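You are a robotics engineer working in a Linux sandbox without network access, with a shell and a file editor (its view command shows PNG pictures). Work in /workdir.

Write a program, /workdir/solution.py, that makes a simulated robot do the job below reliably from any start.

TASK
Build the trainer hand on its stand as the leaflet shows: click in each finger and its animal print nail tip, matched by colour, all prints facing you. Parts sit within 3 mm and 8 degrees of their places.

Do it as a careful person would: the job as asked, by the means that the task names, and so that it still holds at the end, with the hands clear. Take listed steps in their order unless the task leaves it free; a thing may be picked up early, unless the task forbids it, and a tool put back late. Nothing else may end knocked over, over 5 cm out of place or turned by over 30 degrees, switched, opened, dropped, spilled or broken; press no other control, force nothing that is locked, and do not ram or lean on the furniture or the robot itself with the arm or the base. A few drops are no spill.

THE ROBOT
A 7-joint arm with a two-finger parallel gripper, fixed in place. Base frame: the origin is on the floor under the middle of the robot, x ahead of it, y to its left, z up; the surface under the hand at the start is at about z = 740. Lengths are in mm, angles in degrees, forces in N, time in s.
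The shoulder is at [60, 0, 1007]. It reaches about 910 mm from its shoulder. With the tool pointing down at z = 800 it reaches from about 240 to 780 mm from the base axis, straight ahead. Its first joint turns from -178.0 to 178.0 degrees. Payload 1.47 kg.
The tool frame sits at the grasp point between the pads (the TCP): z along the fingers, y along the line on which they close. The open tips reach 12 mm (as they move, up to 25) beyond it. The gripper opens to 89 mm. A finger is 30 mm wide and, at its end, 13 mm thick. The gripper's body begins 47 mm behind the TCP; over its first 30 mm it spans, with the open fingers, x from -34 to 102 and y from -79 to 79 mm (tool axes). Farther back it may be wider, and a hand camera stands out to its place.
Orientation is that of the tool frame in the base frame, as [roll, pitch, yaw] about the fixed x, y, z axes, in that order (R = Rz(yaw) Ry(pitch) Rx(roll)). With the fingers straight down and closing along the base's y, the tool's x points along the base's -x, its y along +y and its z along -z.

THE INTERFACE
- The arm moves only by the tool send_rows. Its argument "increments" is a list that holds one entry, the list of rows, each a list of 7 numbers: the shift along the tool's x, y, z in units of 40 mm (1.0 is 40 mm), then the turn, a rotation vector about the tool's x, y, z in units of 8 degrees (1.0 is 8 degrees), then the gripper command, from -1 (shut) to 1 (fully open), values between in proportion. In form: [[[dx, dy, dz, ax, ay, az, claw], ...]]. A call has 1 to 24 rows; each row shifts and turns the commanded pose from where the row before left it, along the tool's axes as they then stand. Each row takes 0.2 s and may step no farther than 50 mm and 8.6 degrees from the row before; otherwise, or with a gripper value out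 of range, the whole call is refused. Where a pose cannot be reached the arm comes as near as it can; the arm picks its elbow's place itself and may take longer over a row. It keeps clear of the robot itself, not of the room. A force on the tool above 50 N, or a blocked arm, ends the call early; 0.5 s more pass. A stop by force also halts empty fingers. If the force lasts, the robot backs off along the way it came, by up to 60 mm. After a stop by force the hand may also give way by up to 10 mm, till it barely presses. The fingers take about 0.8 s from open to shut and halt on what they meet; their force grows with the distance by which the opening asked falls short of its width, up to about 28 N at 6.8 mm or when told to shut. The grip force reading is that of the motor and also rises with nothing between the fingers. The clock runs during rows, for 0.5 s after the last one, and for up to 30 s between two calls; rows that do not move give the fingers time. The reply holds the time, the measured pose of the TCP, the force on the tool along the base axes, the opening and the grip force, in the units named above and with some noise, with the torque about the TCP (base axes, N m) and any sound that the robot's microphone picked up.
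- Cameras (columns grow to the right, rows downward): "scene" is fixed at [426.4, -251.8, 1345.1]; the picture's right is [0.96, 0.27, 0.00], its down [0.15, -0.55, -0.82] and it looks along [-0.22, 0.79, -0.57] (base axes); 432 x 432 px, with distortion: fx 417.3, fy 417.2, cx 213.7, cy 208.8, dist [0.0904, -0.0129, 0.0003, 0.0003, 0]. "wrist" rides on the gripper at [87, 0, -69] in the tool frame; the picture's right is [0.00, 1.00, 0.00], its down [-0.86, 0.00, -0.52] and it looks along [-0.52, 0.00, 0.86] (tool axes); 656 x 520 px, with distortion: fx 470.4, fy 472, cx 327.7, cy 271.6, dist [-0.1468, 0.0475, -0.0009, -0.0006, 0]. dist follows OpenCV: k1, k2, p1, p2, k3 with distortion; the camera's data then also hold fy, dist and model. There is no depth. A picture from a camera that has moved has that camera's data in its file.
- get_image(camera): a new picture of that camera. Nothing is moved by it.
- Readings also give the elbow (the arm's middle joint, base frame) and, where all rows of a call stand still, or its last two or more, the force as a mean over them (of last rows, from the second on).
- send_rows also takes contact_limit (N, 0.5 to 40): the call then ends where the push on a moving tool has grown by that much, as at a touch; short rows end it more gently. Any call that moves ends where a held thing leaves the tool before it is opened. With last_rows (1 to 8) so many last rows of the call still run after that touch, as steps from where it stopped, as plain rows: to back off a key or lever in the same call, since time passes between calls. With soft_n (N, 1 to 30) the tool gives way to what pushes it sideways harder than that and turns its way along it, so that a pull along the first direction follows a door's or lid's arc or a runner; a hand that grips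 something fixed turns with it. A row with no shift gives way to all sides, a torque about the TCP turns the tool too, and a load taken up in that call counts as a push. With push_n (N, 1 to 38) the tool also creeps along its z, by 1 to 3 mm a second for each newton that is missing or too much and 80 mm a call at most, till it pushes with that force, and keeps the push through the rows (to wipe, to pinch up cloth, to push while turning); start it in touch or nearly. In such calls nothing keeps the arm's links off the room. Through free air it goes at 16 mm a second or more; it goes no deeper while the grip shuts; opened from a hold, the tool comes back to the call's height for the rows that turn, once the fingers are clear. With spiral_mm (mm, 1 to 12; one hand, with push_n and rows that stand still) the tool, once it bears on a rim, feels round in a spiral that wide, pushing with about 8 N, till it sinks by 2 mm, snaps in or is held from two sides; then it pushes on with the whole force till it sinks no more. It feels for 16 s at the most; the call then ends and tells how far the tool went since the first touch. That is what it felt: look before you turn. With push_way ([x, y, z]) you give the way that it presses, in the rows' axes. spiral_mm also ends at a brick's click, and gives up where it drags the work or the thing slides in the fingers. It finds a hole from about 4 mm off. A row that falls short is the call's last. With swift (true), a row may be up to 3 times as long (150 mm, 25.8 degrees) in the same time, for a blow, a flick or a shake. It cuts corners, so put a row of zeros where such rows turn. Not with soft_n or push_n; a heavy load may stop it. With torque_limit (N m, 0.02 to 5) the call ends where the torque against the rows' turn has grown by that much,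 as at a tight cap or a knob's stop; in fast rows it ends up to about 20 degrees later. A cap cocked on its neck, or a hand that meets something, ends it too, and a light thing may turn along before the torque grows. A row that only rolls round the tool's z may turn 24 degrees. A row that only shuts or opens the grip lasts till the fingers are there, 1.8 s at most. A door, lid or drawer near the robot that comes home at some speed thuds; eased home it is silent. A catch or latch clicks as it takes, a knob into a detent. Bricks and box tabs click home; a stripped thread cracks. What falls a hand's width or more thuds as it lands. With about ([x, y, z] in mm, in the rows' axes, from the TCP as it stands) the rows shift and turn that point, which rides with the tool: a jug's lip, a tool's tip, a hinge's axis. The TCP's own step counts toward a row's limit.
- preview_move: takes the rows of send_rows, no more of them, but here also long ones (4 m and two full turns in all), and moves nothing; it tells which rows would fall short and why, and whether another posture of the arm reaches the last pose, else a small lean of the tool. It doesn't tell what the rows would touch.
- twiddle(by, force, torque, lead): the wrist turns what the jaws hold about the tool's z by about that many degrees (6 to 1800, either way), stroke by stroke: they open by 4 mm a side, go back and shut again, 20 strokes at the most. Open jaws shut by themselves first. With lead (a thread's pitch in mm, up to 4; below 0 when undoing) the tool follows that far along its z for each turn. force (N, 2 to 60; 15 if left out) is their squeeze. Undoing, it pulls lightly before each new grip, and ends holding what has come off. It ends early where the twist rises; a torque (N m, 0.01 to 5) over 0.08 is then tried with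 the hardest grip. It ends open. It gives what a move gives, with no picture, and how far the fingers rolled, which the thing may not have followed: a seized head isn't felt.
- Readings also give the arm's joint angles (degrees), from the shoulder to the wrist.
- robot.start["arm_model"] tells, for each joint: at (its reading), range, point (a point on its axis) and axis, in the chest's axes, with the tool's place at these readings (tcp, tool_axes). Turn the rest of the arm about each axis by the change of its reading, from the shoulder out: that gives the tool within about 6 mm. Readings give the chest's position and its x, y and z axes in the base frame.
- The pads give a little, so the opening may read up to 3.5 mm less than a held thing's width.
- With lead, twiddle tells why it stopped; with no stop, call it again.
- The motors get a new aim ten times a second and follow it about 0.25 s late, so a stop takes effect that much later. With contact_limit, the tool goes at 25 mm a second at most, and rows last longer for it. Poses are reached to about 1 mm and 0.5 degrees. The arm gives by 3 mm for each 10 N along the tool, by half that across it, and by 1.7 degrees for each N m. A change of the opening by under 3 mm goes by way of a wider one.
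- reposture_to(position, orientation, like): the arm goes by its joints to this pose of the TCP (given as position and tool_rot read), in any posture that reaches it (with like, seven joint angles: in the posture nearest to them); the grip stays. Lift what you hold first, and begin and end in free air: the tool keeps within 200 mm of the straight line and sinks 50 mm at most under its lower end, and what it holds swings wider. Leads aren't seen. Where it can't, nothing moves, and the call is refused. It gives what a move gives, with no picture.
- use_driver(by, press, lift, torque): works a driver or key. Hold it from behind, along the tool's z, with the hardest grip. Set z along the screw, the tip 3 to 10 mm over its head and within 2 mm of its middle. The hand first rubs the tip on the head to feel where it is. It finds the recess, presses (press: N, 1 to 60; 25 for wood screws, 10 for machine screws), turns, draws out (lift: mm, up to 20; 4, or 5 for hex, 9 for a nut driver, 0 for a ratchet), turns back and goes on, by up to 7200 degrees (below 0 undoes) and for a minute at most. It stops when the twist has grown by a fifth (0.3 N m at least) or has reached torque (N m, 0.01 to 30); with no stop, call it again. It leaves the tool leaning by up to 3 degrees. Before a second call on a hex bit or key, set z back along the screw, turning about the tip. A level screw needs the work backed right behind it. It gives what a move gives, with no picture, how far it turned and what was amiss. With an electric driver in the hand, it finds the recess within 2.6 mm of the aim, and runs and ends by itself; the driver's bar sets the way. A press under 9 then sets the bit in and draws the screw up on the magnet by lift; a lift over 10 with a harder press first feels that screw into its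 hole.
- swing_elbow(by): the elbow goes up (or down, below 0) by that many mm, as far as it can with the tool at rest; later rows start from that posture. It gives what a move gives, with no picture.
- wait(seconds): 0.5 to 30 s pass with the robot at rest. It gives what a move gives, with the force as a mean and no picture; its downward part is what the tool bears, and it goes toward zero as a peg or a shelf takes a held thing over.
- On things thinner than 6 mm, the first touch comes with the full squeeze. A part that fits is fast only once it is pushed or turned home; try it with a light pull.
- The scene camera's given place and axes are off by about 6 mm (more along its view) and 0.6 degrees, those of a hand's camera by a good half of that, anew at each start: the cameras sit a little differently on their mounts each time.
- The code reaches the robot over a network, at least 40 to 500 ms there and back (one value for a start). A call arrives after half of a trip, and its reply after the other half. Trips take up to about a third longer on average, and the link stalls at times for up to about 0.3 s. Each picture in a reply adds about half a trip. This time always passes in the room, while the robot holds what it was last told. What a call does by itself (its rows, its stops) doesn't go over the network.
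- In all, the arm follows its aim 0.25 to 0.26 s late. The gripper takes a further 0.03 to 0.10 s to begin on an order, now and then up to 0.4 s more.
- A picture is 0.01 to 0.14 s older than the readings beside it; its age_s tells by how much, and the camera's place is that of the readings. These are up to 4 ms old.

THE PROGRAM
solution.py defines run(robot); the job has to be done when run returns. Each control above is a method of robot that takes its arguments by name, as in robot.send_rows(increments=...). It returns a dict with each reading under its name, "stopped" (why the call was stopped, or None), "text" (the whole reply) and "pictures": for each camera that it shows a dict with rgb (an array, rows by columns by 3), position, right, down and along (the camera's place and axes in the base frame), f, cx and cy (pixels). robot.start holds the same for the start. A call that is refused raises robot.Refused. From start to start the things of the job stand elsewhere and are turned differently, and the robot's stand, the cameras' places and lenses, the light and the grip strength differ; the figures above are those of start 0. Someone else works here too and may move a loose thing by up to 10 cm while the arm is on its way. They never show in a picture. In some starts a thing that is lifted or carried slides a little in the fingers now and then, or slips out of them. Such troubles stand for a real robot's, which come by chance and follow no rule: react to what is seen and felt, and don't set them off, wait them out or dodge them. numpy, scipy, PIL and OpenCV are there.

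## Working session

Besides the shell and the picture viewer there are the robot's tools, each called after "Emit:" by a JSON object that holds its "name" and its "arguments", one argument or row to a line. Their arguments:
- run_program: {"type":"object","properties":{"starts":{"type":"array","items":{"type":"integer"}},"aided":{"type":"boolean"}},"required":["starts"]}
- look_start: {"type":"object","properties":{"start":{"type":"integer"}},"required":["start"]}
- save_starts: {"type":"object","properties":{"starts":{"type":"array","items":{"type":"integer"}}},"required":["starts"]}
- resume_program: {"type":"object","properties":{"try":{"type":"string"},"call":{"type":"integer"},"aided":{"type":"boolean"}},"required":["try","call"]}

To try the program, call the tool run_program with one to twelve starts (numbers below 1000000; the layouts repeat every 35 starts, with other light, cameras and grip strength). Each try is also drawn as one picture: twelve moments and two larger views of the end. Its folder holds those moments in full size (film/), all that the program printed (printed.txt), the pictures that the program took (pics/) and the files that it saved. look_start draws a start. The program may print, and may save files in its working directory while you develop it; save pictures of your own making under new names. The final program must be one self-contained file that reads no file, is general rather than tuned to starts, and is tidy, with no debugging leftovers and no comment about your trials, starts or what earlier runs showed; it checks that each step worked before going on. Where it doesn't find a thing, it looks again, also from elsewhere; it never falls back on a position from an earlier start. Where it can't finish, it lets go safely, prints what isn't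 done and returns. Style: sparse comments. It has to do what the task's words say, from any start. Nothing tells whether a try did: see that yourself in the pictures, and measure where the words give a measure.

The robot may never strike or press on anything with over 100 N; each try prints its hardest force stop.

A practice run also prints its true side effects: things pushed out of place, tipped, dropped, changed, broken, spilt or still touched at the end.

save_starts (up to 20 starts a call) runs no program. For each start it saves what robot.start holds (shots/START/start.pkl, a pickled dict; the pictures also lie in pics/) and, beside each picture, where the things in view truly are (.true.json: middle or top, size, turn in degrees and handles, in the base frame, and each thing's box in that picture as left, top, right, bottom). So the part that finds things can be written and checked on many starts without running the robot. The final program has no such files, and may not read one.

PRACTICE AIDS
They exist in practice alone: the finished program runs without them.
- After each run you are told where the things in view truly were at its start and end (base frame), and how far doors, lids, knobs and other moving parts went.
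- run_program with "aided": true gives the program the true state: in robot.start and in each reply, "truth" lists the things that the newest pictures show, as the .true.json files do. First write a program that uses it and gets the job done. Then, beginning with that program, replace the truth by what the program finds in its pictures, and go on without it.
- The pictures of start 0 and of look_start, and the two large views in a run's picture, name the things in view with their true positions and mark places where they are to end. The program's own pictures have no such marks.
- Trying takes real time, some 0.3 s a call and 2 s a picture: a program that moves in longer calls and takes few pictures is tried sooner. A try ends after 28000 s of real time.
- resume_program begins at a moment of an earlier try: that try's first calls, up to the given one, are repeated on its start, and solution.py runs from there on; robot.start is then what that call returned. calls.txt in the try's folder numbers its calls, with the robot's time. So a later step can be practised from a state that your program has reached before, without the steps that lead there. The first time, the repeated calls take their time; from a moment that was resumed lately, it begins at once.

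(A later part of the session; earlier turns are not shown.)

Emit:
{"name": "run_program", "arguments": {
  "starts": [180,181,182,183,184,185,186,187,188,189,190,191]
}}

```text
start 180: the program ran to its end; ended at 621 s after 378 calls; force stops 0; side effects: none; picture: runs/036_start180/film.png
truly, at the start (base frame, mm): hand stand middle [331.0, 274.0, 761.0], turned -47.0 degrees; trainer palm middle [291.0, 417.0, 802.0], turned 35.0 degrees; trainer thumb middle [201.0, 352.0, 750.0], turned 84.0 degrees; leopard nail tip middle [474.0, 123.0, 771.0], turned -47.0 degrees; trainer index finger middle [394.0, 535.0, 785.0], turned -57.0 degrees; zebra nail tip middle [402.0, 200.0, 771.0], turned -47.0 degrees; trainer middle finger middle [346.0, 607.0, 789.0], turned -57.0 degrees; tiger nail tip middle [498.0, 97.0, 771.0], turned -47.0 degrees; trainer ring finger middle [419.0, 496.0, 786.0], turned -57.0 degrees; snake nail tip middle [450.0, 148.0, 771.0], turned -47.0 degrees; trainer little finger middle [411.0, 572.0, 749.0], turned 17.0 degrees; cheetah nail tip middle [426.0, 174.0, 771.0], turned -47.0 degrees; finger holder middle [371.0, 570.0, 750.0], turned -57.0 degrees
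truly, at the end (base frame, mm): hand stand middle [331.0, 274.0, 761.0], turned -47.0 degrees; trainer palm middle [321.0, 284.0, 820.0], turned -49.0 degrees; trainer thumb middle [288.0, 323.0, 861.0], turned -49.0 degrees; leopard nail tip middle [281.0, 324.0, 886.0], turned -47.0 degrees; trainer index finger middle [308.0, 299.0, 905.0], turned -48.0 degrees; zebra nail tip middle [303.0, 298.0, 937.0], turned -48.0 degrees; trainer middle finger middle [323.0, 282.0, 912.0], turned -49.0 degrees; tiger nail tip middle [320.0, 279.0, 948.0], turned -49.0 degrees; trainer ring finger middle [339.0, 264.0, 906.0], turned -49.0 degrees; snake nail tip middle [336.0, 261.0, 939.0], turned -49.0 degrees; trainer little finger middle [355.0, 245.0, 895.0], turned -49.0 degrees; cheetah nail tip middle [354.0, 239.0, 920.0], turned -50.0 degrees; tip holder middle [448.0, 147.0, 750.0], turned -46.0 degrees
The hand is built.

start 181: the program ran to its end; ended at 696 s after 374 calls; force stops 0; side effects: none; picture: runs/036_start181/film.png
truly, at the start (base frame, mm): hand stand middle [249.0, 513.0, 761.0], turned 126.0 degrees; trainer palm middle [131.0, 650.0, 802.0], turned 116.0 degrees; trainer thumb middle [319.0, 575.0, 753.0], turned 103.0 degrees; leopard nail tip middle [407.0, 290.0, 771.0], turned -67.0 degrees; trainer index finger middle [390.0, 660.0, 750.0], turned -153.0 degrees; zebra nail tip middle [366.0, 387.0, 771.0], turned -67.0 degrees; trainer middle finger middle [292.0, 680.0, 789.0], turned -45.0 degrees; tiger nail tip middle [421.0, 258.0, 771.0], turned -67.0 degrees; trainer ring finger middle [387.0, 586.0, 786.0], turned -45.0 degrees; snake nail tip middle [393.0, 323.0, 771.0], turned -67.0 degrees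; trainer little finger middle [327.0, 646.0, 778.0], turned -45.0 degrees; cheetah nail tip middle [379.0, 355.0, 771.0], turned -67.0 degrees; tip holder middle [393.0, 323.0, 750.0], turned -67.0 degrees; finger holder middle [324.0, 649.0, 750.0], turned -45.0 degrees
truly, at the end (base frame, mm): hand stand middle [249.0, 513.0, 761.0], turned 143.0 degrees; trainer palm middle [237.0, 521.0, 820.0], turned -35.0 degrees; trainer thumb middle [195.0, 550.0, 861.0], turned -35.0 degrees; leopard nail tip middle [188.0, 550.0, 886.0], turned -33.0 degrees; trainer index finger middle [220.0, 533.0, 905.0], turned -35.0 degrees; zebra nail tip middle [215.0, 530.0, 937.0], turned -34.0 degrees; trainer middle finger middle [239.0, 519.0, 912.0], turned -35.0 degrees; tiger nail tip middle [236.0, 515.0, 948.0], turned -34.0 degrees; trainer ring finger middle [258.0, 506.0, 906.0], turned -35.0 degrees; snake nail tip middle [256.0, 501.0, 939.0], turned -35.0 degrees; trainer little finger middle [279.0, 491.0, 895.0], turned -34.0 degrees; cheetah nail tip middle [279.0, 485.0, 920.0], turned -36.0 degrees; tip holder middle [391.0, 321.0, 750.0], turned -67.0 degrees; finger holder middle [324.0, 649.0, 750.0], turned -45.0 degrees
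Setback: the arm did not get there
The hand is built.

start 182: the program ran to its end; ended at 694 s after 397 calls; force stops 0; side effects: none; picture: runs/036_start182/film.png
truly, at the start (base frame, mm): hand stand middle [358.0, 376.0, 761.0], turned 24.0 degrees; trainer palm middle [143.0, 541.0, 802.0], turned 91.0 degrees; trainer thumb middle [262.0, 571.0, 750.0], turned -169.0 degrees; leopard nail tip middle [529.0, 202.0, 771.0], turned -14.0 degrees; trainer index finger middle [522.0, 467.0, 750.0], turned -139.0 degrees; zebra nail tip middle [427.0, 228.0, 771.0], turned -14.0 degrees; trainer middle finger middle [363.0, 539.0, 789.0], turned -45.0 degrees; tiger nail tip middle [563.0, 193.0, 771.0], turned -14.0 degrees; trainer ring finger middle [457.0, 445.0, 786.0], turned -45.0 degrees; snake nail tip middle [495.0, 210.0, 771.0], turned -14.0 degrees; trainer little finger middle [378.0, 650.0, 749.0], turned 135.0 degrees; cheetah nail tip middle [461.0, 219.0, 771.0], turned -14.0 degrees; tip holder middle [495.0, 211.0, 750.0], turned -14.0 degrees; finger holder middle [395.0, 508.0, 750.0], turned -45.0 degrees; purple stacking jar middle [684.0, 62.0, 756.0], turned 135.0 degrees; trainer hand leaflet middle [686.0, 588.0, 873.0], turned -46.0 degrees
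truly, at the end (base frame, mm): hand stand middle [357.0, 378.0, 761.0], turned -41.0 degrees; trainer palm middle [346.0, 388.0, 820.0], turned -44.0 degrees; trainer thumb middle [309.0, 424.0, 861.0], turned -44.0 degrees; leopard nail tip middle [302.0, 424.0, 886.0], turned -41.0 degrees; trainer index finger middle [331.0, 403.0, 905.0], turned -44.0 degrees; zebra nail tip middle [326.0, 402.0, 937.0], turned -44.0 degrees; trainer middle finger middle [349.0, 386.0, 912.0], turned -45.0 degrees; tiger nail tip middle [345.0, 384.0, 948.0], turned -45.0 degrees; trainer ring finger middle [365.0, 370.0, 906.0], turned -43.0 degrees; snake nail tip middle [363.0, 366.0, 939.0], turned -43.0 degrees; trainer little finger middle [383.0, 353.0, 895.0], turned -44.0 degrees; cheetah nail tip middle [383.0, 347.0, 920.0], turned -46.0 degrees; finger holder middle [394.0, 507.0, 750.0], turned -45.0 degrees; tip holder middle [494.0, 209.0, 750.0], turned -14.0 degrees
The hand is built.

start 183: the program ran to its end; ended at 830 s after 440 calls; force stops 0; side effects: none; picture: runs/036_start183/film.png
truly, at the start (base frame, mm): hand stand middle [295.0, 373.0, 761.0], turned -46.0 degrees; trainer palm middle [229.0, 489.0, 802.0], turned 46.0 degrees; trainer thumb middle [145.0, 376.0, 750.0], turned 156.0 degrees; leopard nail tip middle [518.0, 302.0, 771.0], turned -62.0 degrees; trainer index finger middle [344.0, 466.0, 750.0], turned 61.0 degrees; zebra nail tip middle [468.0, 395.0, 771.0], turned -62.0 degrees; trainer middle finger middle [328.0, 574.0, 789.0], turned -45.0 degrees; tiger nail tip middle [535.0, 271.0, 771.0], turned -62.0 degrees; trainer ring finger middle [422.0, 480.0, 786.0], turned -45.0 degrees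; snake nail tip middle [501.0, 333.0, 771.0], turned -62.0 degrees; trainer little finger middle [444.0, 559.0, 749.0], turned -87.0 degrees; cheetah nail tip middle [484.0, 364.0, 771.0], turned -62.0 degrees; finger holder middle [359.0, 543.0, 750.0], turned -45.0 degrees
truly, at the end (base frame, mm): hand stand middle [295.0, 373.0, 761.0], turned -46.0 degrees; trainer palm middle [285.0, 383.0, 820.0], turned -46.0 degrees; trainer thumb middle [249.0, 420.0, 861.0], turned -46.0 degrees; leopard nail tip middle [242.0, 420.0, 886.0], turned -45.0 degrees; trainer index finger middle [270.0, 397.0, 905.0], turned -45.0 degrees; zebra nail tip middle [265.0, 396.0, 937.0], turned -45.0 degrees; trainer middle finger middle [287.0, 380.0, 912.0], turned -45.0 degrees; tiger nail tip middle [283.0, 377.0, 948.0], turned -43.0 degrees; trainer ring finger middle [303.0, 364.0, 906.0], turned -44.0 degrees; snake nail tip middle [301.0, 359.0, 939.0], turned -45.0 degrees; trainer little finger middle [320.0, 346.0, 895.0], turned -45.0 degrees; cheetah nail tip middle [320.0, 340.0, 920.0], turned -43.0 degrees; finger holder middle [359.0, 543.0, 750.0], turned -45.0 degrees; tip holder middle [497.0, 330.0, 750.0], turned -63.0 degrees
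Setback: the little finger was moved
The hand is built.

start 184: the program ran to its end; ended at 747 s after 401 calls; force stops 0; side effects: none; picture: runs/036_start184/film.png
truly, at the start (base frame, mm): hand stand middle [218.0, 399.0, 761.0], turned 131.0 degrees; trainer palm middle [119.0, 570.0, 802.0], turned -30.0 degrees; trainer thumb middle [235.0, 655.0, 750.0], turned 31.0 degrees; leopard nail tip middle [383.0, 197.0, 771.0], turned -60.0 degrees; trainer index finger middle [374.0, 483.0, 750.0], turned -136.0 degrees; zebra nail tip middle [331.0, 289.0, 771.0], turned -60.0 degrees; trainer middle finger middle [291.0, 490.0, 789.0], turned -38.0 degrees; tiger nail tip middle [401.0, 166.0, 771.0], turned -60.0 degrees; trainer ring finger middle [396.0, 408.0, 786.0], turned -38.0 degrees; trainer little finger middle [305.0, 627.0, 749.0], turned 174.0 degrees; cheetah nail tip middle [348.0, 258.0, 771.0], turned -60.0 degrees; finger holder middle [326.0, 463.0, 750.0], turned -38.0 degrees
truly, at the end (base frame, mm): hand stand middle [218.0, 399.0, 761.0], turned 131.0 degrees; trainer palm middle [208.0, 409.0, 820.0], turned -49.0 degrees; trainer thumb middle [175.0, 447.0, 861.0], turned -48.0 degrees; leopard nail tip middle [167.0, 448.0, 886.0], turned -45.0 degrees; trainer index finger middle [195.0, 424.0, 905.0], turned -49.0 degrees; zebra nail tip middle [190.0, 423.0, 937.0], turned -48.0 degrees; trainer middle finger middle [211.0, 406.0, 912.0], turned -49.0 degrees; tiger nail tip middle [207.0, 404.0, 948.0], turned -50.0 degrees; trainer ring finger middle [226.0, 389.0, 906.0], turned -48.0 degrees; snake nail tip middle [224.0, 385.0, 939.0], turned -49.0 degrees; trainer little finger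 middle [243.0, 370.0, 895.0], turned -48.0 degrees; cheetah nail tip middle [241.0, 365.0, 920.0], turned -51.0 degrees; finger holder middle [326.0, 463.0, 750.0], turned -38.0 degrees; tip holder middle [362.0, 225.0, 750.0], turned -61.0 degrees
Setback: a closer look shows no way to grip the index finger
Setback: a closer look shows no way to grip the index finger
Setback: the little finger slipped out
The hand is built.

start 185: the program ran to its end; ended at 859 s after 500 calls; force stops 0; side effects: none; picture: runs/036_start185/film.png
truly, at the start (base frame, mm): hand stand middle [277.0, 368.0, 761.0], turned 0.0 degrees; trainer palm middle [89.0, 532.0, 802.0], turned -71.0 degrees; trainer thumb middle [537.0, 384.0, 750.0], turned 145.0 degrees; leopard nail tip middle [474.0, 177.0, 771.0], turned -45.0 degrees; trainer index finger middle [426.0, 591.0, 750.0], turned -142.0 degrees; zebra nail tip middle [400.0, 253.0, 771.0], turned -45.0 degrees; trainer middle finger middle [341.0, 570.0, 789.0], turned -41.0 degrees; tiger nail tip middle [498.0, 152.0, 771.0], turned -45.0 degrees; trainer ring finger middle [441.0, 483.0, 786.0], turned -41.0 degrees; snake nail tip middle [449.0, 203.0, 771.0], turned -45.0 degrees; trainer little finger middle [209.0, 453.0, 748.0], turned 130.0 degrees; cheetah nail tip middle [424.0, 228.0, 771.0], turned -45.0 degrees; tip holder middle [449.0, 203.0, 750.0], turned -45.0 degrees; purple stacking jar middle [649.0, 98.0, 756.0], turned 135.0 degrees; tower lid middle [713.0, 175.0, 747.0], turned 135.0 degrees; finger holder middle [374.0, 541.0, 750.0], turned -41.0 degrees
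truly, at the end (base frame, mm): hand stand middle [278.0, 367.0, 761.0], turned -37.0 degrees; trainer palm middle [267.0, 376.0, 820.0], turned -39.0 degrees; trainer thumb middle [227.0, 408.0, 861.0], turned -40.0 degrees; leopard nail tip middle [220.0, 408.0, 886.0], turned -38.0 degrees; trainer index finger middle [251.0, 389.0, 905.0], turned -38.0 degrees; zebra nail tip middle [246.0, 387.0, 937.0], turned -37.0 degrees; trainer middle finger middle [269.0, 374.0, 912.0], turned -39.0 degrees; tiger nail tip middle [266.0, 370.0, 948.0], turned -38.0 degrees; trainer ring finger middle [287.0, 359.0, 906.0], turned -40.0 degrees; snake nail tip middle [285.0, 355.0, 939.0], turned -41.0 degrees; trainer little finger middle [306.0, 343.0, 895.0], turned -40.0 degrees; cheetah nail tip middle [305.0, 338.0, 920.0], turned -40.0 degrees; tip holder middle [446.0, 200.0, 750.0], turned -44.0 degrees; finger holder middle [374.0, 541.0, 750.0], turned -41.0 degrees
Setback: the zebra nail tip slipped out
The hand is built.

start 186: the program ran to its end; ended at 769 s after 393 calls; force stops 0; side effects: none; picture: runs/036_start186/film.png
truly, at the start (base frame, mm): hand stand middle [280.0, 440.0, 761.0], turned 23.0 degrees; trainer palm middle [240.0, 648.0, 802.0], turned 37.0 degrees; trainer thumb middle [134.0, 491.0, 749.0], turned -34.0 degrees; leopard nail tip middle [495.0, 292.0, 771.0], turned -61.0 degrees; trainer index finger middle [422.0, 485.0, 750.0], turned -142.0 degrees; zebra nail tip middle [443.0, 384.0, 771.0], turned -61.0 degrees; trainer middle finger middle [412.0, 605.0, 789.0], turned -34.0 degrees; tiger nail tip middle [512.0, 261.0, 771.0], turned -61.0 degrees; trainer ring finger middle [522.0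, 530.0, 786.0], turned -34.0 degrees; snake nail tip middle [478.0, 323.0, 771.0], turned -61.0 degrees; trainer little finger middle [323.0, 572.0, 749.0], turned -130.0 degrees; cheetah nail tip middle [460.0, 354.0, 771.0], turned -61.0 degrees; tip holder middle [478.0, 323.0, 750.0], turned -61.0 degrees; purple stacking jar middle [649.0, 168.0, 756.0], turned 135.0 degrees; tower lid middle [713.0, 246.0, 747.0], turned 135.0 degrees; finger holder middle [449.0, 580.0, 750.0], turned -34.0 degrees
truly, at the end (base frame, mm): hand stand middle [279.0, 441.0, 761.0], turned -36.0 degrees; trainer palm middle [268.0, 450.0, 820.0], turned -38.0 degrees; trainer thumb middle [227.0, 481.0, 861.0], turned -38.0 degrees; leopard nail tip middle [221.0, 480.0, 886.0], turned -38.0 degrees; trainer index finger middle [252.0, 462.0, 905.0], turned -36.0 degrees; zebra nail tip middle [247.0, 460.0, 937.0], turned -38.0 degrees; trainer middle finger middle [271.0, 448.0, 912.0], turned -37.0 degrees; tiger nail tip middle [268.0, 444.0, 948.0], turned -37.0 degrees; trainer ring finger middle [289.0, 434.0, 906.0], turned -38.0 degrees; snake nail tip middle [287.0, 430.0, 939.0], turned -39.0 degrees; trainer little finger middle [309.0, 418.0, 895.0], turned -38.0 degrees; cheetah nail tip middle [309.0, 412.0, 920.0], turned -39.0 degrees; tip holder middle [477.0, 322.0, 750.0], turned -60.0 degrees
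The hand is built.

start 187: the program ran to its end; ended at 745 s after 439 calls; force stops 0; side effects: none; picture: runs/036_start187/film.png
truly, at the start (base frame, mm): hand stand middle [259.0, 314.0, 761.0], turned 117.0 degrees; trainer palm middle [154.0, 624.0, 802.0], turned -103.0 degrees; trainer thumb middle [188.0, 447.0, 749.0], turned -40.0 degrees; leopard nail tip middle [535.0, 248.0, 771.0], turned -35.0 degrees; trainer index finger middle [442.0, 498.0, 750.0], turned -178.0 degrees; zebra nail tip middle [448.0, 308.0, 771.0], turned -35.0 degrees; trainer middle finger middle [328.0, 504.0, 789.0], turned -45.0 degrees; tiger nail tip middle [564.0, 227.0, 771.0], turned -35.0 degrees; trainer ring finger middle [422.0, 410.0, 786.0], turned -45.0 degrees; snake nail tip middle [506.0, 268.0, 771.0], turned -35.0 degrees; trainer little finger middle [386.0, 364.0, 749.0], turned -140.0 degrees; cheetah nail tip middle [477.0, 288.0, 771.0], turned -35.0 degrees; tip holder middle [506.0, 268.0, 750.0], turned -35.0 degrees; finger holder middle [359.0, 472.0, 750.0], turned -45.0 degrees
truly, at the end (base frame, mm): hand stand middle [259.0, 314.0, 761.0], turned 135.0 degrees; trainer palm middle [249.0, 324.0, 820.0], turned -47.0 degrees; trainer thumb middle [213.0, 362.0, 861.0], turned -47.0 degrees; leopard nail tip middle [206.0, 363.0, 886.0], turned -44.0 degrees; trainer index finger middle [235.0, 339.0, 905.0], turned -47.0 degrees; zebra nail tip middle [230.0, 338.0, 938.0], turned -48.0 degrees; trainer middle finger middle [251.0, 322.0, 912.0], turned -47.0 degrees; tiger nail tip middle [247.0, 319.0, 948.0], turned -44.0 degrees; trainer ring finger middle [267.0, 305.0, 906.0], turned -46.0 degrees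; snake nail tip middle [264.0, 301.0, 939.0], turned -45.0 degrees; trainer little finger middle [284.0, 287.0, 895.0], turned -46.0 degrees; cheetah nail tip middle [283.0, 281.0, 921.0], turned -49.0 degrees; finger holder middle [359.0, 472.0, 750.0], turned -45.0 degrees
Setback: the index finger was moved
Setback: a closer look shows no way to grip the little finger
The hand is built.

start 188: the program ran to its end; ended at 761 s after 437 calls; force stops 0; side effects: none; picture: runs/036_start188/film.png
truly, at the start (base frame, mm): hand stand middle [235.0, 319.0, 761.0], turned -64.0 degrees; trainer palm middle [192.0, 493.0, 802.0], turned 139.0 degrees; trainer thumb middle [122.0, 381.0, 750.0], turned 40.0 degrees; leopard nail tip middle [407.0, 184.0, 771.0], turned -58.0 degrees; trainer index finger middle [286.0, 435.0, 750.0], turned 130.0 degrees; zebra nail tip middle [352.0, 274.0, 771.0], turned -58.0 degrees; trainer middle finger middle [292.0, 539.0, 789.0], turned -45.0 degrees; tiger nail tip middle [425.0, 155.0, 771.0], turned -58.0 degrees; trainer ring finger middle [387.0, 445.0, 786.0], turned -45.0 degrees; snake nail tip middle [388.0, 214.0, 771.0], turned -58.0 degrees; trainer little finger middle [320.0, 584.0, 749.0], turned -133.0 degrees; cheetah nail tip middle [370.0, 244.0, 771.0], turned -58.0 degrees; finger holder middle [324.0, 508.0, 750.0], turned -45.0 degrees; trainer hand leaflet middle [468.0, 653.0, 873.0], turned -45.0 degrees
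truly, at the end (base frame, mm): hand stand middle [234.0, 319.0, 761.0], turned -43.0 degrees; trainer palm middle [224.0, 329.0, 820.0], turned -47.0 degrees; trainer thumb middle [189.0, 366.0, 861.0], turned -46.0 degrees; leopard nail tip middle [182.0, 367.0, 886.0], turned -44.0 degrees; trainer index finger middle [210.0, 344.0, 905.0], turned -46.0 degrees; zebra nail tip middle [205.0, 343.0, 937.0], turned -46.0 degrees; trainer middle finger middle [227.0, 327.0, 912.0], turned -46.0 degrees; tiger nail tip middle [223.0, 323.0, 949.0], turned -46.0 degrees; trainer ring finger middle [242.0, 310.0, 906.0], turned -47.0 degrees; snake nail tip middle [240.0, 306.0, 939.0], turned -47.0 degrees; trainer little finger middle [259.0, 291.0, 895.0], turned -47.0 degrees; cheetah nail tip middle [258.0, 286.0, 920.0], turned -48.0 degrees; tip holder middle [386.0, 213.0, 750.0], turned -58.0 degrees; finger holder middle [324.0, 507.0, 750.0], turned -45.0 degrees
The hand is built.

start 189: the program ran to its end; ended at 795 s after 385 calls; force stops 0; side effects: none; picture: runs/036_start189/film.png
truly, at the start (base frame, mm): hand stand middle [330.0, 402.0, 761.0], turned -53.0 degrees; trainer palm middle [190.0, 564.0, 802.0], turned 114.0 degrees; trainer thumb middle [283.0, 593.0, 750.0], turned -69.0 degrees; leopard nail tip middle [512.0, 219.0, 771.0], turned -57.0 degrees; trainer index finger middle [487.0, 536.0, 785.0], turned -51.0 degrees; zebra nail tip middle [455.0, 308.0, 771.0], turned -57.0 degrees; trainer middle finger middle [432.0, 603.0, 789.0], turned -51.0 degrees; tiger nail tip middle [531.0, 190.0, 771.0], turned -57.0 degrees; trainer ring finger middle [516.0, 500.0, 786.0], turned -51.0 degrees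; snake nail tip middle [493.0, 249.0, 771.0], turned -57.0 degrees; trainer little finger middle [340.0, 548.0, 749.0], turned -81.0 degrees; cheetah nail tip middle [474.0, 279.0, 771.0], turned -57.0 degrees; tip holder middle [494.0, 249.0, 750.0], turned -57.0 degrees; purple stacking jar middle [684.0, 133.0, 756.0], turned 135.0 degrees
truly, at the end (base frame, mm): hand stand middle [330.0, 402.0, 761.0], turned -53.0 degrees; trainer palm middle [320.0, 414.0, 820.0], turned -52.0 degrees; trainer thumb middle [289.0, 454.0, 861.0], turned -52.0 degrees; leopard nail tip middle [281.0, 455.0, 886.0], turned -49.0 degrees; trainer index finger middle [308.0, 429.0, 905.0], turned -51.0 degrees; zebra nail tip middle [302.0, 429.0, 937.0], turned -52.0 degrees; trainer middle finger middle [322.0, 411.0, 912.0], turned -52.0 degrees; tiger nail tip middle [318.0, 409.0, 948.0], turned -52.0 degrees; trainer ring finger middle [337.0, 393.0, 906.0], turned -52.0 degrees; snake nail tip middle [334.0, 388.0, 939.0], turned -50.0 degrees; trainer little finger middle [352.0, 373.0, 895.0], turned -51.0 degrees; cheetah nail tip middle [351.0, 367.0, 921.0], turned -53.0 degrees; tip holder middle [492.0, 248.0, 750.0], turned -57.0 degrees
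The hand is built.

start 190: the program ran to its end; ended at 1325 s after 688 calls; force stops 0; side effects: none; picture: runs/036_start190/film.png
truly, at the start (base frame, mm): hand stand middle [323.0, 464.0, 761.0], turned 44.0 degrees; trainer palm middle [161.0, 623.0, 802.0], turned -175.0 degrees; trainer thumb middle [213.0, 759.0, 749.0], turned -161.0 degrees; leopard nail tip middle [558.0, 476.0, 771.0], turned -34.0 degrees; trainer index finger middle [337.0, 724.0, 750.0], turned -138.0 degrees; zebra nail tip middle [470.0, 535.0, 771.0], turned -34.0 degrees; trainer middle finger middle [298.0, 646.0, 789.0], turned -43.0 degrees; tiger nail tip middle [587.0, 456.0, 771.0], turned -34.0 degrees; trainer ring finger middle [395.0, 555.0, 786.0], turned -43.0 degrees; snake nail tip middle [528.0, 496.0, 771.0], turned -34.0 degrees; trainer little finger middle [446.0, 719.0, 749.0], turned -118.0 degrees; cheetah nail tip middle [499.0, 515.0, 771.0], turned -34.0 degrees; finger holder middle [330.0, 615.0, 750.0], turned -43.0 degrees
truly, at the end (base frame, mm): hand stand middle [323.0, 464.0, 761.0], turned -37.0 degrees; trainer palm middle [311.0, 473.0, 820.0], turned -38.0 degrees; trainer thumb middle [271.0, 505.0, 861.0], turned -38.0 degrees; leopard nail tip middle [264.0, 505.0, 886.0], turned -37.0 degrees; trainer index finger middle [295.0, 486.0, 905.0], turned -38.0 degrees; zebra nail tip middle [289.0, 484.0, 937.0], turned -40.0 degrees; trainer middle finger middle [314.0, 471.0, 912.0], turned -37.0 degrees; tiger nail tip middle [310.0, 468.0, 948.0], turned -35.0 degrees; trainer ring finger middle [332.0, 457.0, 906.0], turned -38.0 degrees; snake nail tip middle [369.0, 536.0, 742.0], turned -129.0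 degrees; trainer little finger middle [351.0, 441.0, 895.0], turned -39.0 degrees; cheetah nail tip middle [351.0, 435.0, 920.0], turned -39.0 degrees; finger holder middle [330.0, 617.0, 750.0], turned -44.0 degrees; tip holder middle [528.0, 494.0, 750.0], turned -34.0 degrees
Setback: the little finger can't be set down as it sits in the jaws
Setback: the snake nail tip slipped out
Not fitted: snake nail tip

start 191: the program ran to its end; ended at 1601 s after 840 calls; force stops 0; side effects: none; picture: runs/036_start191/film.png
truly, at the start (base frame, mm): hand stand middle [317.0, 491.0, 761.0], turned -41.0 degrees; trainer palm middle [440.0, 312.0, 802.0], turned 13.0 degrees; trainer thumb middle [414.0, 554.0, 750.0], turned -161.0 degrees; leopard nail tip middle [592.0, 307.0, 771.0], turned -46.0 degrees; trainer index finger middle [306.0, 662.0, 750.0], turned 65.0 degrees; zebra nail tip middle [519.0, 383.0, 771.0], turned -46.0 degrees; trainer middle finger middle [399.0, 645.0, 789.0], turned -45.0 degrees; tiger nail tip middle [616.0, 282.0, 771.0], turned -46.0 degrees; trainer ring finger middle [493.0, 551.0, 786.0], turned -45.0 degrees; snake nail tip middle [567.0, 333.0, 771.0], turned -46.0 degrees; trainer little finger middle [364.0, 589.0, 749.0], turned -4.0 degrees; cheetah nail tip middle [543.0, 358.0, 771.0], turned -46.0 degrees; finger holder middle [430.0, 614.0, 750.0], turned -45.0 degrees
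truly, at the end (base frame, mm): hand stand middle [317.0, 491.0, 761.0], turned -41.0 degrees; trainer palm middle [306.0, 500.0, 820.0], turned -43.0 degrees; trainer thumb middle [269.0, 536.0, 861.0], turned -44.0 degrees; leopard nail tip middle [262.0, 536.0, 886.0], turned -45.0 degrees; trainer index finger middle [292.0, 514.0, 905.0], turned -44.0 degrees; zebra nail tip middle [286.0, 513.0, 937.0], turned -44.0 degrees; trainer middle finger middle [309.0, 498.0, 912.0], turned -43.0 degrees; tiger nail tip middle [305.0, 495.0, 948.0], turned -40.0 degrees; trainer ring finger middle [325.0, 482.0, 906.0], turned -44.0 degrees; snake nail tip middle [388.0, 390.0, 742.0], turned -33.0 degrees; trainer little finger middle [344.0, 465.0, 895.0], turned -43.0 degrees; cheetah nail tip middle [342.0, 460.0, 920.0], turned -43.0 degrees; finger holder middle [433.0, 614.0, 750.0], turned -45.0 degrees
Setback: the little finger slipped out
Setback: the cheetah nail tip slipped out
Setback: the snake nail tip slipped out
Setback: the tiger nail tip slipped out
Setback: the arm did not get there
Setback: the snake nail tip slipped out
Setback: the snake nail tip slipped out
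Not fitted: snake nail tip
```

View /workdir/runs/036_start190/film.png

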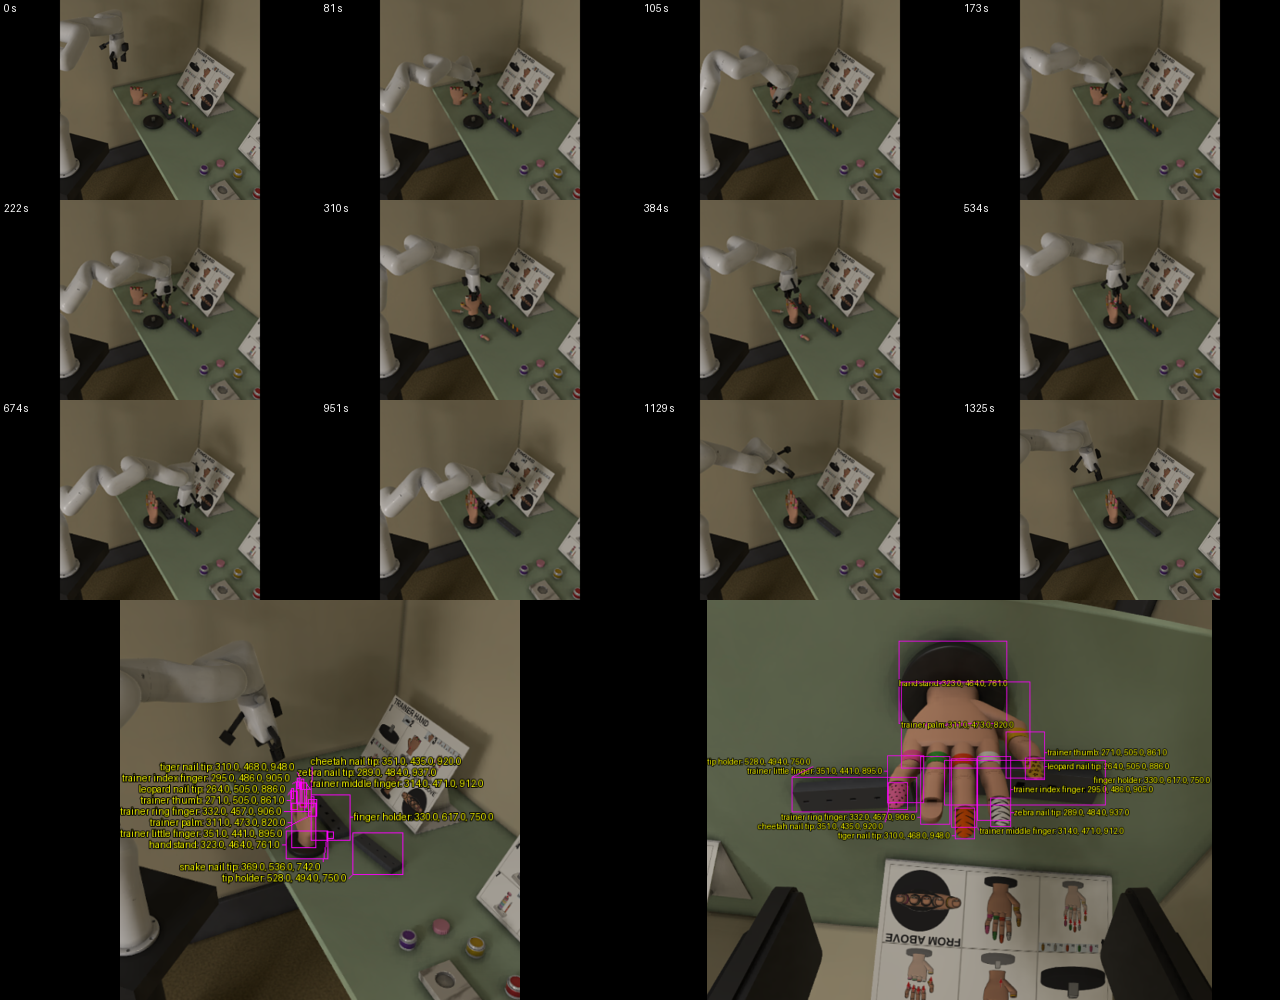

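View /workdir/runs/036_start191/film.png

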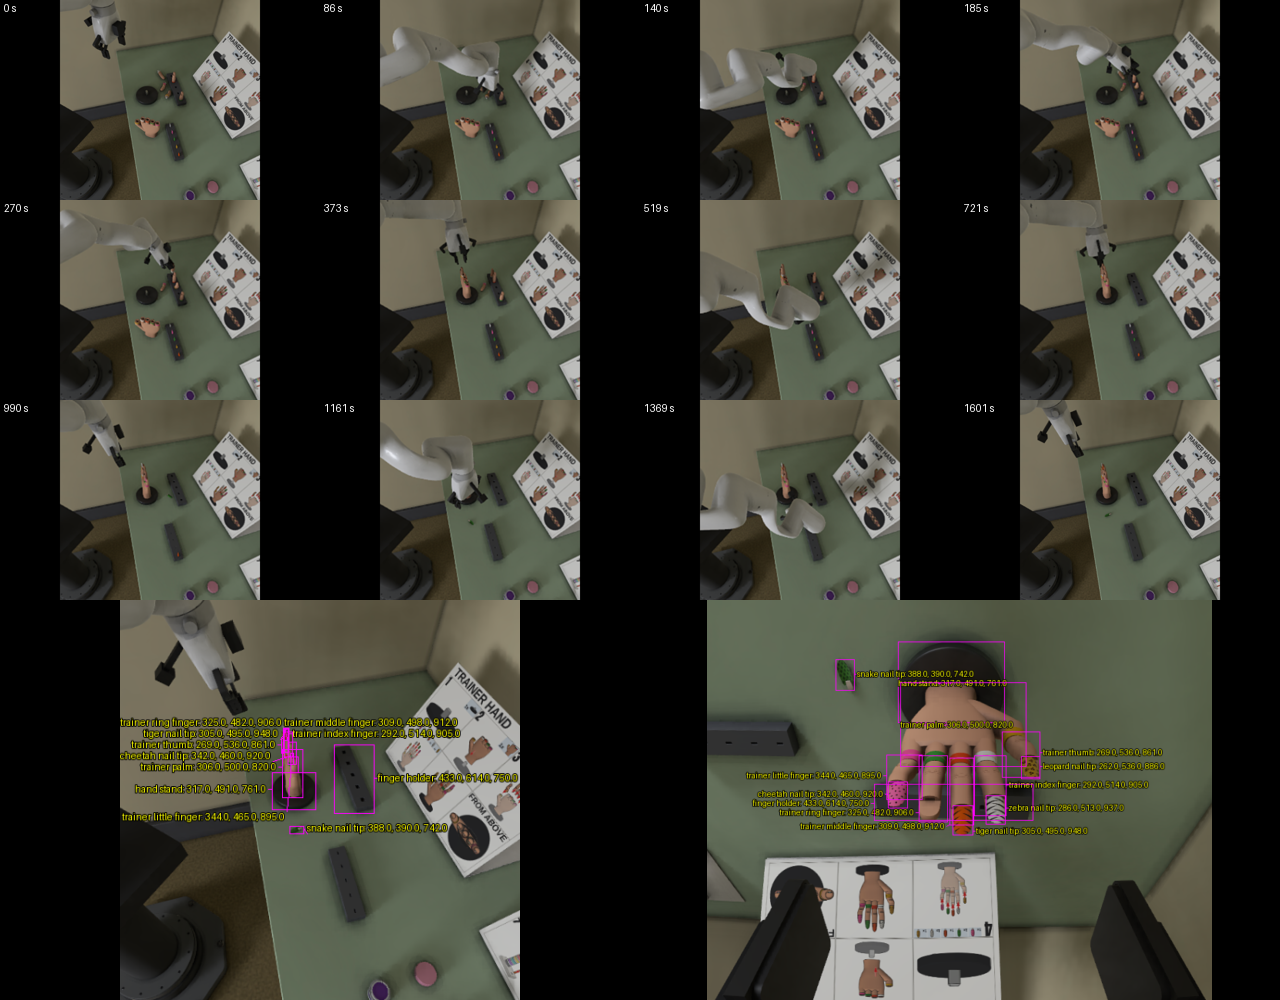

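```bash
cd /workdir/dev; cat src/e_bench.py; cat /tmp/cl.py; cat /tmp/pm; cat /tmp/r4.py
```

```text
# ---------------------------------------------------------------- what is on the table

ON_TABLE = np.array([3, 3, 0.4, 0.15, 0.15, 4])
IN_SEAT = np.array([1.5, 1.5, 0.8, 1.5, 1.5, 6])
LOOSE = np.array([3, 3, 1.5, 8, 8, 8])
IN_HAND = np.array([3, 1.5, 3, 4, 5, 4])
BY_THE_EDGES = np.array([0.8, 0.8, 0.8, 3, 5, 3])
SQUARE_IN_HAND = np.array([2, 1.2, 3, 2, 3, 0.5])
MOUNT_DOUBT = np.array([4, 4, 6, 0.5, 0.5, 0.5])
CELL = 5.0


def spun(T, yaw):
    return T @ upright([0, 0, 0], yaw)


def leanings(T):
    """Poses of a nail tip that stands at T or leans in that slot."""
    T, pivot = upright(T[:3, 3], bearing(T[:, 0])), pose(-UP * NAIL_TAB / 2)
    return [T @ pivot @ pose(R=turn(X, a) @ turn(Y, b)) @ inv(pivot)
            for a, b in product((0, 14, -14, 30, -30), (0, 14, -14))]


def peg_yaw(view, stand):
    """The direction in which the bright top of the stand's peg is longest."""
    xy = np.mgrid[-15:15.1:0.5, -15:15.1:0.5].reshape(2, -1).T
    uv = view.project(np.c_[xy, np.full(len(xy), STAND_PEG - 2)] + stand[:3, 3])
    u, v = np.clip(uv + 0.5, 0, view.size - 1).astype(int).T
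    light = view.image[v, u].sum(1)
    dark, bright = np.percentile(light, [40, 90])
    weights = np.clip((light - dark) / (bright - dark + 1) * 4 - 1, 1e-6, 1)
    return bearing(np.linalg.eigh(np.cov(xy.T, aweights=weights))[1][:, 1])


class Bench:
    def __init__(self):
        self.stand = Thing("stand", stand_mesh())
        self.finger_holder = Thing("finger holder", holder_mesh(FINGER_HOLDER))
        self.tip_holder = Thing("tip holder", holder_mesh(TIP_HOLDER))
        self.palm = Thing("palm", palm_mesh(), rolls=(0, 180, 90, 270))
        face_down = [-7.5 * np.sign(bend[-1]) for bend in FINGER_BENDS]
        self.fingers = [Thing(name, finger_mesh(c), c, (face_down[c], 180, 60, 300, 120, 240), False)
                        for c, name in enumerate(FINGER_NAMES)]
        self.nails = [Thing(name + " nail tip", nail_mesh(c), c, (0, 180), False) for c, name in enumerate(PRINT_NAMES)]
        white_last = [YELLOW, ORANGE, GREEN, PINK, WHITE]
        self.things = [self.stand, self.finger_holder, self.tip_holder, self.palm]
        self.things += [self.fingers[c] for c in white_last] + [self.nails[c] for c in white_last]
        self.room, self.ghosts, self.handled = np.zeros((0, 3)), {}, {}

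    def known(self, *but):
        return [t for t in self.things if t.T is not None and t not in but]

    def cloud(self, *but):
        return np.vstack([self.room] + [t.cloud for t in self.known(*but) if not t.held])

    def hazards(self, *but):
        """All that the arm keeps clear of: also the last places of things that have not been found again."""
        return np.vstack([self.cloud(*but)] + [apply(T, t.points) for t, (_, T) in self.ghosts.items() if t.T is None])

    def join(self):
        """A palm that sits on the stand is one thing with it from then on."""
        if self.palm.base is self.stand:
            self.palm.put(self.palm.T)
            self.stand.put(self.palm.T @ pose(-UP * STAND_TOP), self.palm)
            self.stand.fast = True

    def home(self, part):
        """What the part belongs on, and its pose there in that thing's frame."""
        if part is self.palm:
            return self.stand, pose([0, 0, STAND_TOP])
        if part in self.fingers:
            return self.palm, pose(SOCKETS[part.colour])
        return self.fingers[part.colour], pose(slot_of(part.colour))

    def holes(self, part, yaws=(0,)):
        """The free holes of the part's holder, as (holder, pose)."""
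        holder, pitch = (self.finger_holder, FINGER_PITCH) if part in self.fingers else (self.tip_holder, TIP_PITCH)
        if part.colour is None or holder.T is None:
            return []
        holes = [holder.T @ pose([k * pitch, 0, HOLDER_TOP]) for k in range(-2, 3)]
        others = [t for t in self.known(part) if t.base is holder]
        return [(holder, spun(T, yaw)) for T in holes for yaw in yaws if all(distance(T, t.T) > 10 for t in others)]

    def seats(self, part):
        """The (base, pose) places to try first: where the thing last was on the table, the stand, or its holder."""
        last = [self.ghosts[part]] if part in self.ghosts and self.ghosts[part][0] is None else []
        if part is self.palm and self.stand.T is not None:
            return last + [(self.stand, self.stand.T @ upright(UP * STAND_TOP, yaw)) for yaw in range(0, 360, 6)]
        if part in self.handled and part in self.nails:
            return last + [(holder, T) for holder, hole in self.holes(part, (0, 180)) for T in leanings(hole)]
        return last + self.holes(part, (0, 180)[:1 + (part in self.handled)])

    def favour(self, part, base, T):
        """A part that is found in its holder more likely stands upright, and faces as it did when it was last there."""
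        if base is None or part not in self.handled:
            return 0
        return 0.05 * (T[2, 2] > 0.999) + 0.05 * T[:, 0] @ self.handled[part][:, 0]

    def doubt(self, thing):
        if thing.held:
            return SQUARE_IN_HAND if thing.held.square else BY_THE_EDGES if thing in self.nails else IN_HAND
        return IN_SEAT if thing.base and thing.standing else ON_TABLE if thing.T[2, 2] > 0.999 else LOOSE

    def sights(self, thing, views):
        others = [t for t in self.known(thing) if t.main != DARK or thing.main == DARK]
        sights = [(view, view.unexplained(others)) for view in views]
        if thing.main == DARK:
            for _, labels in sights:
                labels[(labels <= SKIN) & (labels != WHITE)] = UNKNOWN
        return sights

    def fit(self, thing, views, base, T, reaches=(10, 6, 3, 2, 2)):
        """Fits the thing from that pose on; gives the share of its edges that were found, and the pose."""
        thing.base, thing.T = base, T
        return refine([(thing, views, self.doubt(thing))], self.known(), reaches)[0], thing.T

    def resting_places(self, thing, spots):
        """Each way in which the thing may rest, and at which spots: on the table, on a low thing, or leaning."""
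        if thing is self.palm and self.stand.fast:
            yield pose(UP * STAND_TOP), spots
            return
        yield from ((rest, spots) for rest in thing.rests)
        lows = [t for t in self.known() if t.main == DARK and thing.main != DARK and len(spots)]
        if lows:
            away = cKDTree(np.vstack([t.cloud[:, :2] for t in lows])).query(spots)[0]
            rests = [rest for rest in thing.rests if rest[2, 2] < 0.9][:2]
            yield from ((shifted(rest, UP * (STAND_TOP + HOLDER_TOP) / 2), spots[away < 5]) for rest in rests)
            for rest, pitch in product(rests, (1, -1, 2, -2)):
                T = pose(R=turn(X, pitch * 600 / (thing.mesh.radius + 5))) @ rest
                yield shifted(T, -UP * apply(T, thing.mesh.V)[:, 2].min()), spots[away < thing.mesh.radius]

    def locate(self, thing, views, spots):
        """Looks for the thing in its seats and over the spots; True if it is found."""
        thing.put(None)
        sights, fits, top = self.sights(thing, views), [(0, 0, None, None)], 0
        for rest, spots in [(None, spots), *self.resting_places(thing, spots)]:
            lenient = 0.55 if rest is None and thing in self.nails else 1
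            options = self.seats(thing) if rest is None else [(None, T) for T in search(thing, rest, spots, sights)]
            scores = likeness(thing, np.array([T for _, T in options]), sights) if options else np.zeros(0)
            top = scores.max(initial=max(top, 0.13 * lenient))
            for k in [k for k in np.argsort(-scores)[:2 if lenient == 1 else 8] if scores[k] > 0.6 * top]:
                share, T = self.fit(thing, views, *options[k])
                score = likeness(thing, T[None], sights)[0]
                merit = share + 0.15 * score + self.favour(thing, *options[k])
                fits += [(merit, share, options[k][0], T)] * int(share > 0.45 * lenient and score > 0.15 * lenient)
            if max(fit[1] for fit in fits) > 0.68:
                break
        _, share, base, T = max(fits, key=lambda fit: fit[0])
        backwards = share and thing.main == DARK and T[:2, 1] @ T[:2, 3] < 0
        thing.put(spun(T, 180) if backwards else T, base)
        thing.views = list(views)
        return T is not None

    @staticmethod
    def slides(thing, view):
        """Poses that the held thing may have slid to in the jaws."""
        T, P = thing.T, thing.cloud
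        pivot = pose(P[np.argsort(norm(P - UP * (tip_reach(view.opening) - 8), axis=1))[:len(P) // 5]].mean(0))
        down, swing = -view.tool[2, :3] * [1, 0, 1], unit(np.cross(Y, T[:3, 2]))
        slides = [pose(down * by, turn(Y, tilt)) for by, tilt in product((0, 4, 8), (0, 10, -10, 22, -22))][1:]
        slides += [pose(R=turn(swing, by)) for by in (7, -7, 15, -15) if not thing.held.square]
        slides += [pose(down * 7, turn(X, by)) for by in (10, -10, 20, -20) if thing.main < SKIN and thing.held.square]
        return [pivot @ slide @ inv(pivot) @ T for slide in slides]

    def look_alikes(self, thing):
        """Poses that look much like the thing's from afar."""
        T = thing.T
        if thing.base is self.finger_holder:
            return [spun(T, 180)]
        if thing.colour is not None and thing.base is None and not thing.held:
            rolls = bearing(T[2, 1::-1]) + np.arange(0, 360, 30) if thing in self.fingers else (0, 180)
            core, rests = thing.points.mean(0), thing.rests[:1] + [thing.lying(roll) for roll in rolls]
            rests = [spun(np.eye(4), bearing(T[:, 2]) - bearing(rest[:, 2])) @ rest for rest in rests]
            return [shifted(rest, apply(T, core) - apply(rest, core)) for rest in rests]
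        return []

    def inspect(self, thing, views, look_alikes=False):
        """Refits the thing to the views; gives the share of its edges that they show."""
        if thing.standing and not thing.held:
            thing.T = upright(thing.T[:3, 3], bearing(thing.T[:, 0]))
        start, options = thing.T, self.look_alikes(thing) if look_alikes else []
        slides = self.slides(thing, views[0]) if thing.held else leanings(start) * (thing.base is self.tip_holder)
        fits = [self.fit(thing, views, thing.base, T) for T in [start] + options]
        if max(fit[0] for fit in fits) < 0.7 and len(views) == 1:
            fits += [self.fit(thing, views, thing.base, start, (40, 6, 3, 2))]
        fits += [self.fit(thing, views, thing.base, T) for T in slides * int(max(fit[0] for fit in fits) < 0.6)]
        near = [k == 0 or (k <= len(options) and angle(start, T) < 15) for k, (_, T) in enumerate(fits)]
        merits = [share + 0.04 if same else share * (share > 0.5 or not thing.held)
                  for (share, _), same in zip(fits, near)]
        best = fits[int(np.argmax(merits))][1]
        share, thing.T = self.fit(thing, views, thing.base, best, (3, 2, 2))
        return share

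    def shows(self, thing, view):
        """Whether the view has the thing's colour where it should be."""
        P, N, material = thing.probes[0]
        T = view.parent(thing) @ thing.T
        facing = (unit(apply(T, P)) * (N @ T[:3, :3].T)).sum(1) < -0.3
        found = view.read(view.labels, apply(T, P[facing]))
        return np.mean((found == material[facing]) | ((found == DARK) & (thing.main == WHITE))) > 0.45

    def hidden(self, thing, view):
        return len(outline(view, thing, self.known(), 3)[0]) < 100

    def gone(self, view):
        """The things in whose place the view shows mostly bare table."""
        labels = view.unexplained([])
        for thing in self.known(*self.nails):
            found = view.read(labels, apply(view.parent(thing), thing.cloud))
            if not thing.held and (found == TOP).sum() > 0.6 * max((found != UNKNOWN).sum(), 0.5 * len(found)):
                yield thing

    def lose(self, thing):
        """Forgets where the thing is, with all that is fast to it or sits on it."""
        self.ghosts.update({t: (t.base, t.T) for t in self.known() if not t.held})
        thing = thing.root
        for rider in self.things:
            if rider.base and rider.base.root is thing and not rider.fast:
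                self.lose(rider)
        if not thing.held:
            thing.put(None)

    def calibrate(self, views):
        """Fits the camera's mount to the jaws in these views and to all that has been seen."""
        jaws = Thing("jaws", views[0].hand)
        jaws.put(np.eye(4), held=True)
        targets = [(t, t.views, self.doubt(t)) for t in self.known() if t.views and t not in self.nails]
        if targets:
            return refine(targets + [(jaws, views[:2], np.full(6, 0.2))], self.known(), (5, 3, 2, 2), MOUNT_DOUBT)
        view, shifts = views[0], np.mgrid[-10:11, -10:11, -14:15].reshape(3, -1).T
        grey = cv2.GaussianBlur(np.mean([v.image[..., 1] for v in views], 0), (0, 0), 2)
        P, _, normal, _ = outline(view, jaws, [], 6)
        u, v = np.moveaxis(np.clip(view.pixels(P - shifts[:, None]), 0, view.size - 1).astype(int), -1, 0)
        down, right = np.gradient(grey)
        contrast = np.sqrt(abs(right[v, u] * normal[:, 0] + down[v, u] * normal[:, 1])).sum(1)
        view.mount[:] = view.mount @ pose(shifts[contrast.argmax()])
        return refine([(jaws, views, np.full(6, 0.01))], [], (5, 3, 2), MOUNT_DOUBT * [1, 1, 1, 0.01, 0.01, 0.01])


def ground(sights, xy):
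    """Which of the places show bare table in some view, and which show something else in any."""
    points = np.c_[xy.reshape(-1, 2), np.full(xy.size // 2, TABLE)]
    found = np.array([view.read(labels, apply(inv(view.T), points)) for view, labels in sights])
    return (found == TOP).any(0).reshape(xy.shape[:-1]), (found != UNKNOWN).any(0).reshape(xy.shape[:-1])


class Table:
    """The table's top as a grid: rows go from the front edge to the back, columns to the left."""

    def __init__(self, views):
        sights = [(view, view.unexplained([])) for view in views]
        xy = np.moveaxis(np.mgrid[-400:1100:CELL, -300:1200:CELL], 0, -1)
        hull = cv2.convexHull(xy[self.largest(ground(sights, xy)[0])].astype(np.float32))[:, 0]
        sides = np.roll(hull, -1, 0) - hull
        front = sides[np.argmin(hull[:, 0] * sides[:, 1] - hull[:, 1] * sides[:, 0])]
        self.yaw = wrap(bearing(front))
        self.back, self.left = heading(self.yaw + 90)[:2], heading(self.yaw + 180)[:2]
        depth, side = np.mgrid[(hull @ self.back).min():1050:CELL, -700:(hull @ self.left).max():CELL]
        self.xy = depth[..., None] * self.back + side[..., None] * self.left
        self.bare = self.largest(ground(sights, self.xy)[0])
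        self.spots = self.xy[cv2.distanceTransform((~self.bare).astype(np.uint8), cv2.DIST_L2, 5) * CELL < 70]

    def inland(self, xy):
        """How far the places are from the table's front and left edges."""
        return np.minimum((xy - self.xy[0, 0]) @ self.back, (self.xy[0, -1] - xy) @ self.left)

    @staticmethod
    def largest(mask):
        mask = cv2.morphologyEx(mask.astype(np.uint8), cv2.MORPH_OPEN, np.ones((3, 3)))
        _, labels, stats, _ = cv2.connectedComponentsWithStats(mask)
        return labels == 1 + stats[1:, cv2.CC_STAT_AREA].argmax() if len(stats) > 1 else labels < 0

    def obstacles(self, views, things):
        """Points on all that is not kit: it rises behind the last bare place, and a wall ends the table."""
        bare, seen = ground([(view, view.unexplained(things)) for view in views], self.xy)
        in_view = ground([(view, view.unexplained([])) for view in views], self.xy)[1]
        kit = cKDTree(np.vstack([t.cloud[:, :2] for t in things])).query(self.xy, distance_upper_bound=12)[0] < 12
        taken = ~(self.largest(bare) | kit | (in_view & ~seen))
        taken[:4] = False
        taken = cv2.morphologyEx(taken.astype(np.uint8), cv2.MORPH_OPEN, np.ones((3, 3))) > 0
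        rows = np.arange(len(taken))[:, None]
        height = np.minimum(20 + 1.5 * CELL * (rows - np.maximum.accumulate(rows * ~taken)), 270)
        some = np.zeros_like(taken)
        some[::2, ::2] = True
        some &= taken & (norm(self.xy, axis=2) < 1050) & (self.xy[..., 1] > -100)
        rim = some & (cv2.erode(taken.astype(np.uint8), np.ones((5, 5))) == 0)
        points = [np.c_[self.xy[some], TABLE + height[some]]]
        for z in range(5, 270, 15):
            points.append(np.insert(self.xy[rim & (height > z)], 2, TABLE + z, axis=1))
        wall = self.xy[0, -1] + np.arange(-300, 700, 25)[:, None] * self.back
        return np.vstack(points + [np.c_[wall, np.full(len(wall), TABLE + z)] for z in range(10, 700, 25)])


import glob,json,sys,numpy as np
r='/workdir/runs/'+sys.argv[1]; a,b=int(sys.argv[2]),int(sys.argv[3])
calls=[l.split() for l in open(r+'/calls.txt')]
g=[(int(c[0]),float(c[1])) for c in calls if c[-1]=='get_image']
have=sorted(int(f.split('/')[-1].split('_')[0]) for f in glob.glob(r+'/pics/*_wrist.png'))[1:]
for (c,t),h in zip(g,have):
    if a<=c<=b:
        j=json.load(open(r+'/pics/%03d_wrist.json'%h)); p=np.array(j['position']); al=np.array(j['along'])
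        if p[2]<1150: print('%d/%d@%.0f z%.0f>%s'%(c,h,t,p[2],(p+al*(760-p[2])/al[2])[:2].round().astype(int).tolist()),end=' | ')
#!/bin/bash
# pm cols run n n n : montage of raw pictures taken at those calls
/tmp/py - "$@" <<'P'
import cv2,sys,numpy as np,glob
c=int(sys.argv[1]); r=sys.argv[2]; ims=[]
have=sorted(int(f.split('/')[-1].split('_')[0]) for f in glob.glob('/workdir/runs/%s/pics/*_wrist.png'%r))
for n in sys.argv[3:]:
    n=min(have,key=lambda h:abs(h-int(n)-.1))
    im=cv2.imread('/workdir/runs/%s/pics/%03d_wrist.png'%(r,n))[::-1,::-1]; w=min(1600//c,656)
    im=cv2.resize(im,(w,w*520//656),interpolation=cv2.INTER_AREA); im=np.clip(im*1.5,0,255).astype(np.uint8)
    cv2.putText(im,str(n),(5,20),0,.6,(255,255,255),2); ims.append(im)
while len(ims)%c: ims.append(ims[0]*0)
cv2.imwrite('/tmp/m.jpg',np.vstack([np.hstack(ims[i:i+c]) for i in range(0,len(ims),c)]))
P
import sys; sys.path.insert(0,'/tmp')
from w1 import *
import glob,json
def pics(run):
    out={}
    for f in sorted(glob.glob(f'/workdir/runs/{run}/pics/*_wrist.png')):
        n=int(f.split('/')[-1].split('_')[0])
        if n: out[n]=f
    return dict(sorted(out.items()))
def pic(f):
    j=json.load(open(f[:-3]+'json')); j['rgb']=cv2.imread(f)[...,::-1].copy(); return j
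def first_survey(run,like):
    r=Rb(); r.start=spied(like)[0][2]; J=Job(r); F=list(pics(run).values()); A=J.arm
    A.line=lambda *a,**k:True; A.travel=lambda *a,**k:True
    A.picture=lambda: View(pic(F.pop(0)),89,A.mount,A.tint); J.look_at=lambda *a,**k:A.picture()
    J.survey(); return J
if __name__=='__main__':
    J=first_survey('032_start179','033_start179'); B=J.bench
    for t in B.fingers: print(t.name,t.middle,bearing(t.T[:,0]),t.T[2,:3])
    p=B.fingers[YELLOW]
    print('now',[(b and b.name,round(tau(g))) for g,b,T in J.moves(p)],[x.name for x in J.shut_in()])
    J.step=lambda parts: ('step',[x.name for x in parts],bool(J.moves(parts[0])))
    print(J.make_way(p))
    B.palm.put(upright(apply(B.stand.T, UP * STAND_TOP), J.front()), B.stand); B.join()
    P=J.planner(p)
    for g,b,T in J.moves(p,1)[:1]: print(b and b.name,tau(g),g.width,norm(J.arm.kin.wrist(p.T@g.T)),[J.arm.kin.links_gap(q,P.cloud) for q in J.arm.kin.postures(p.T@g.T)])
```

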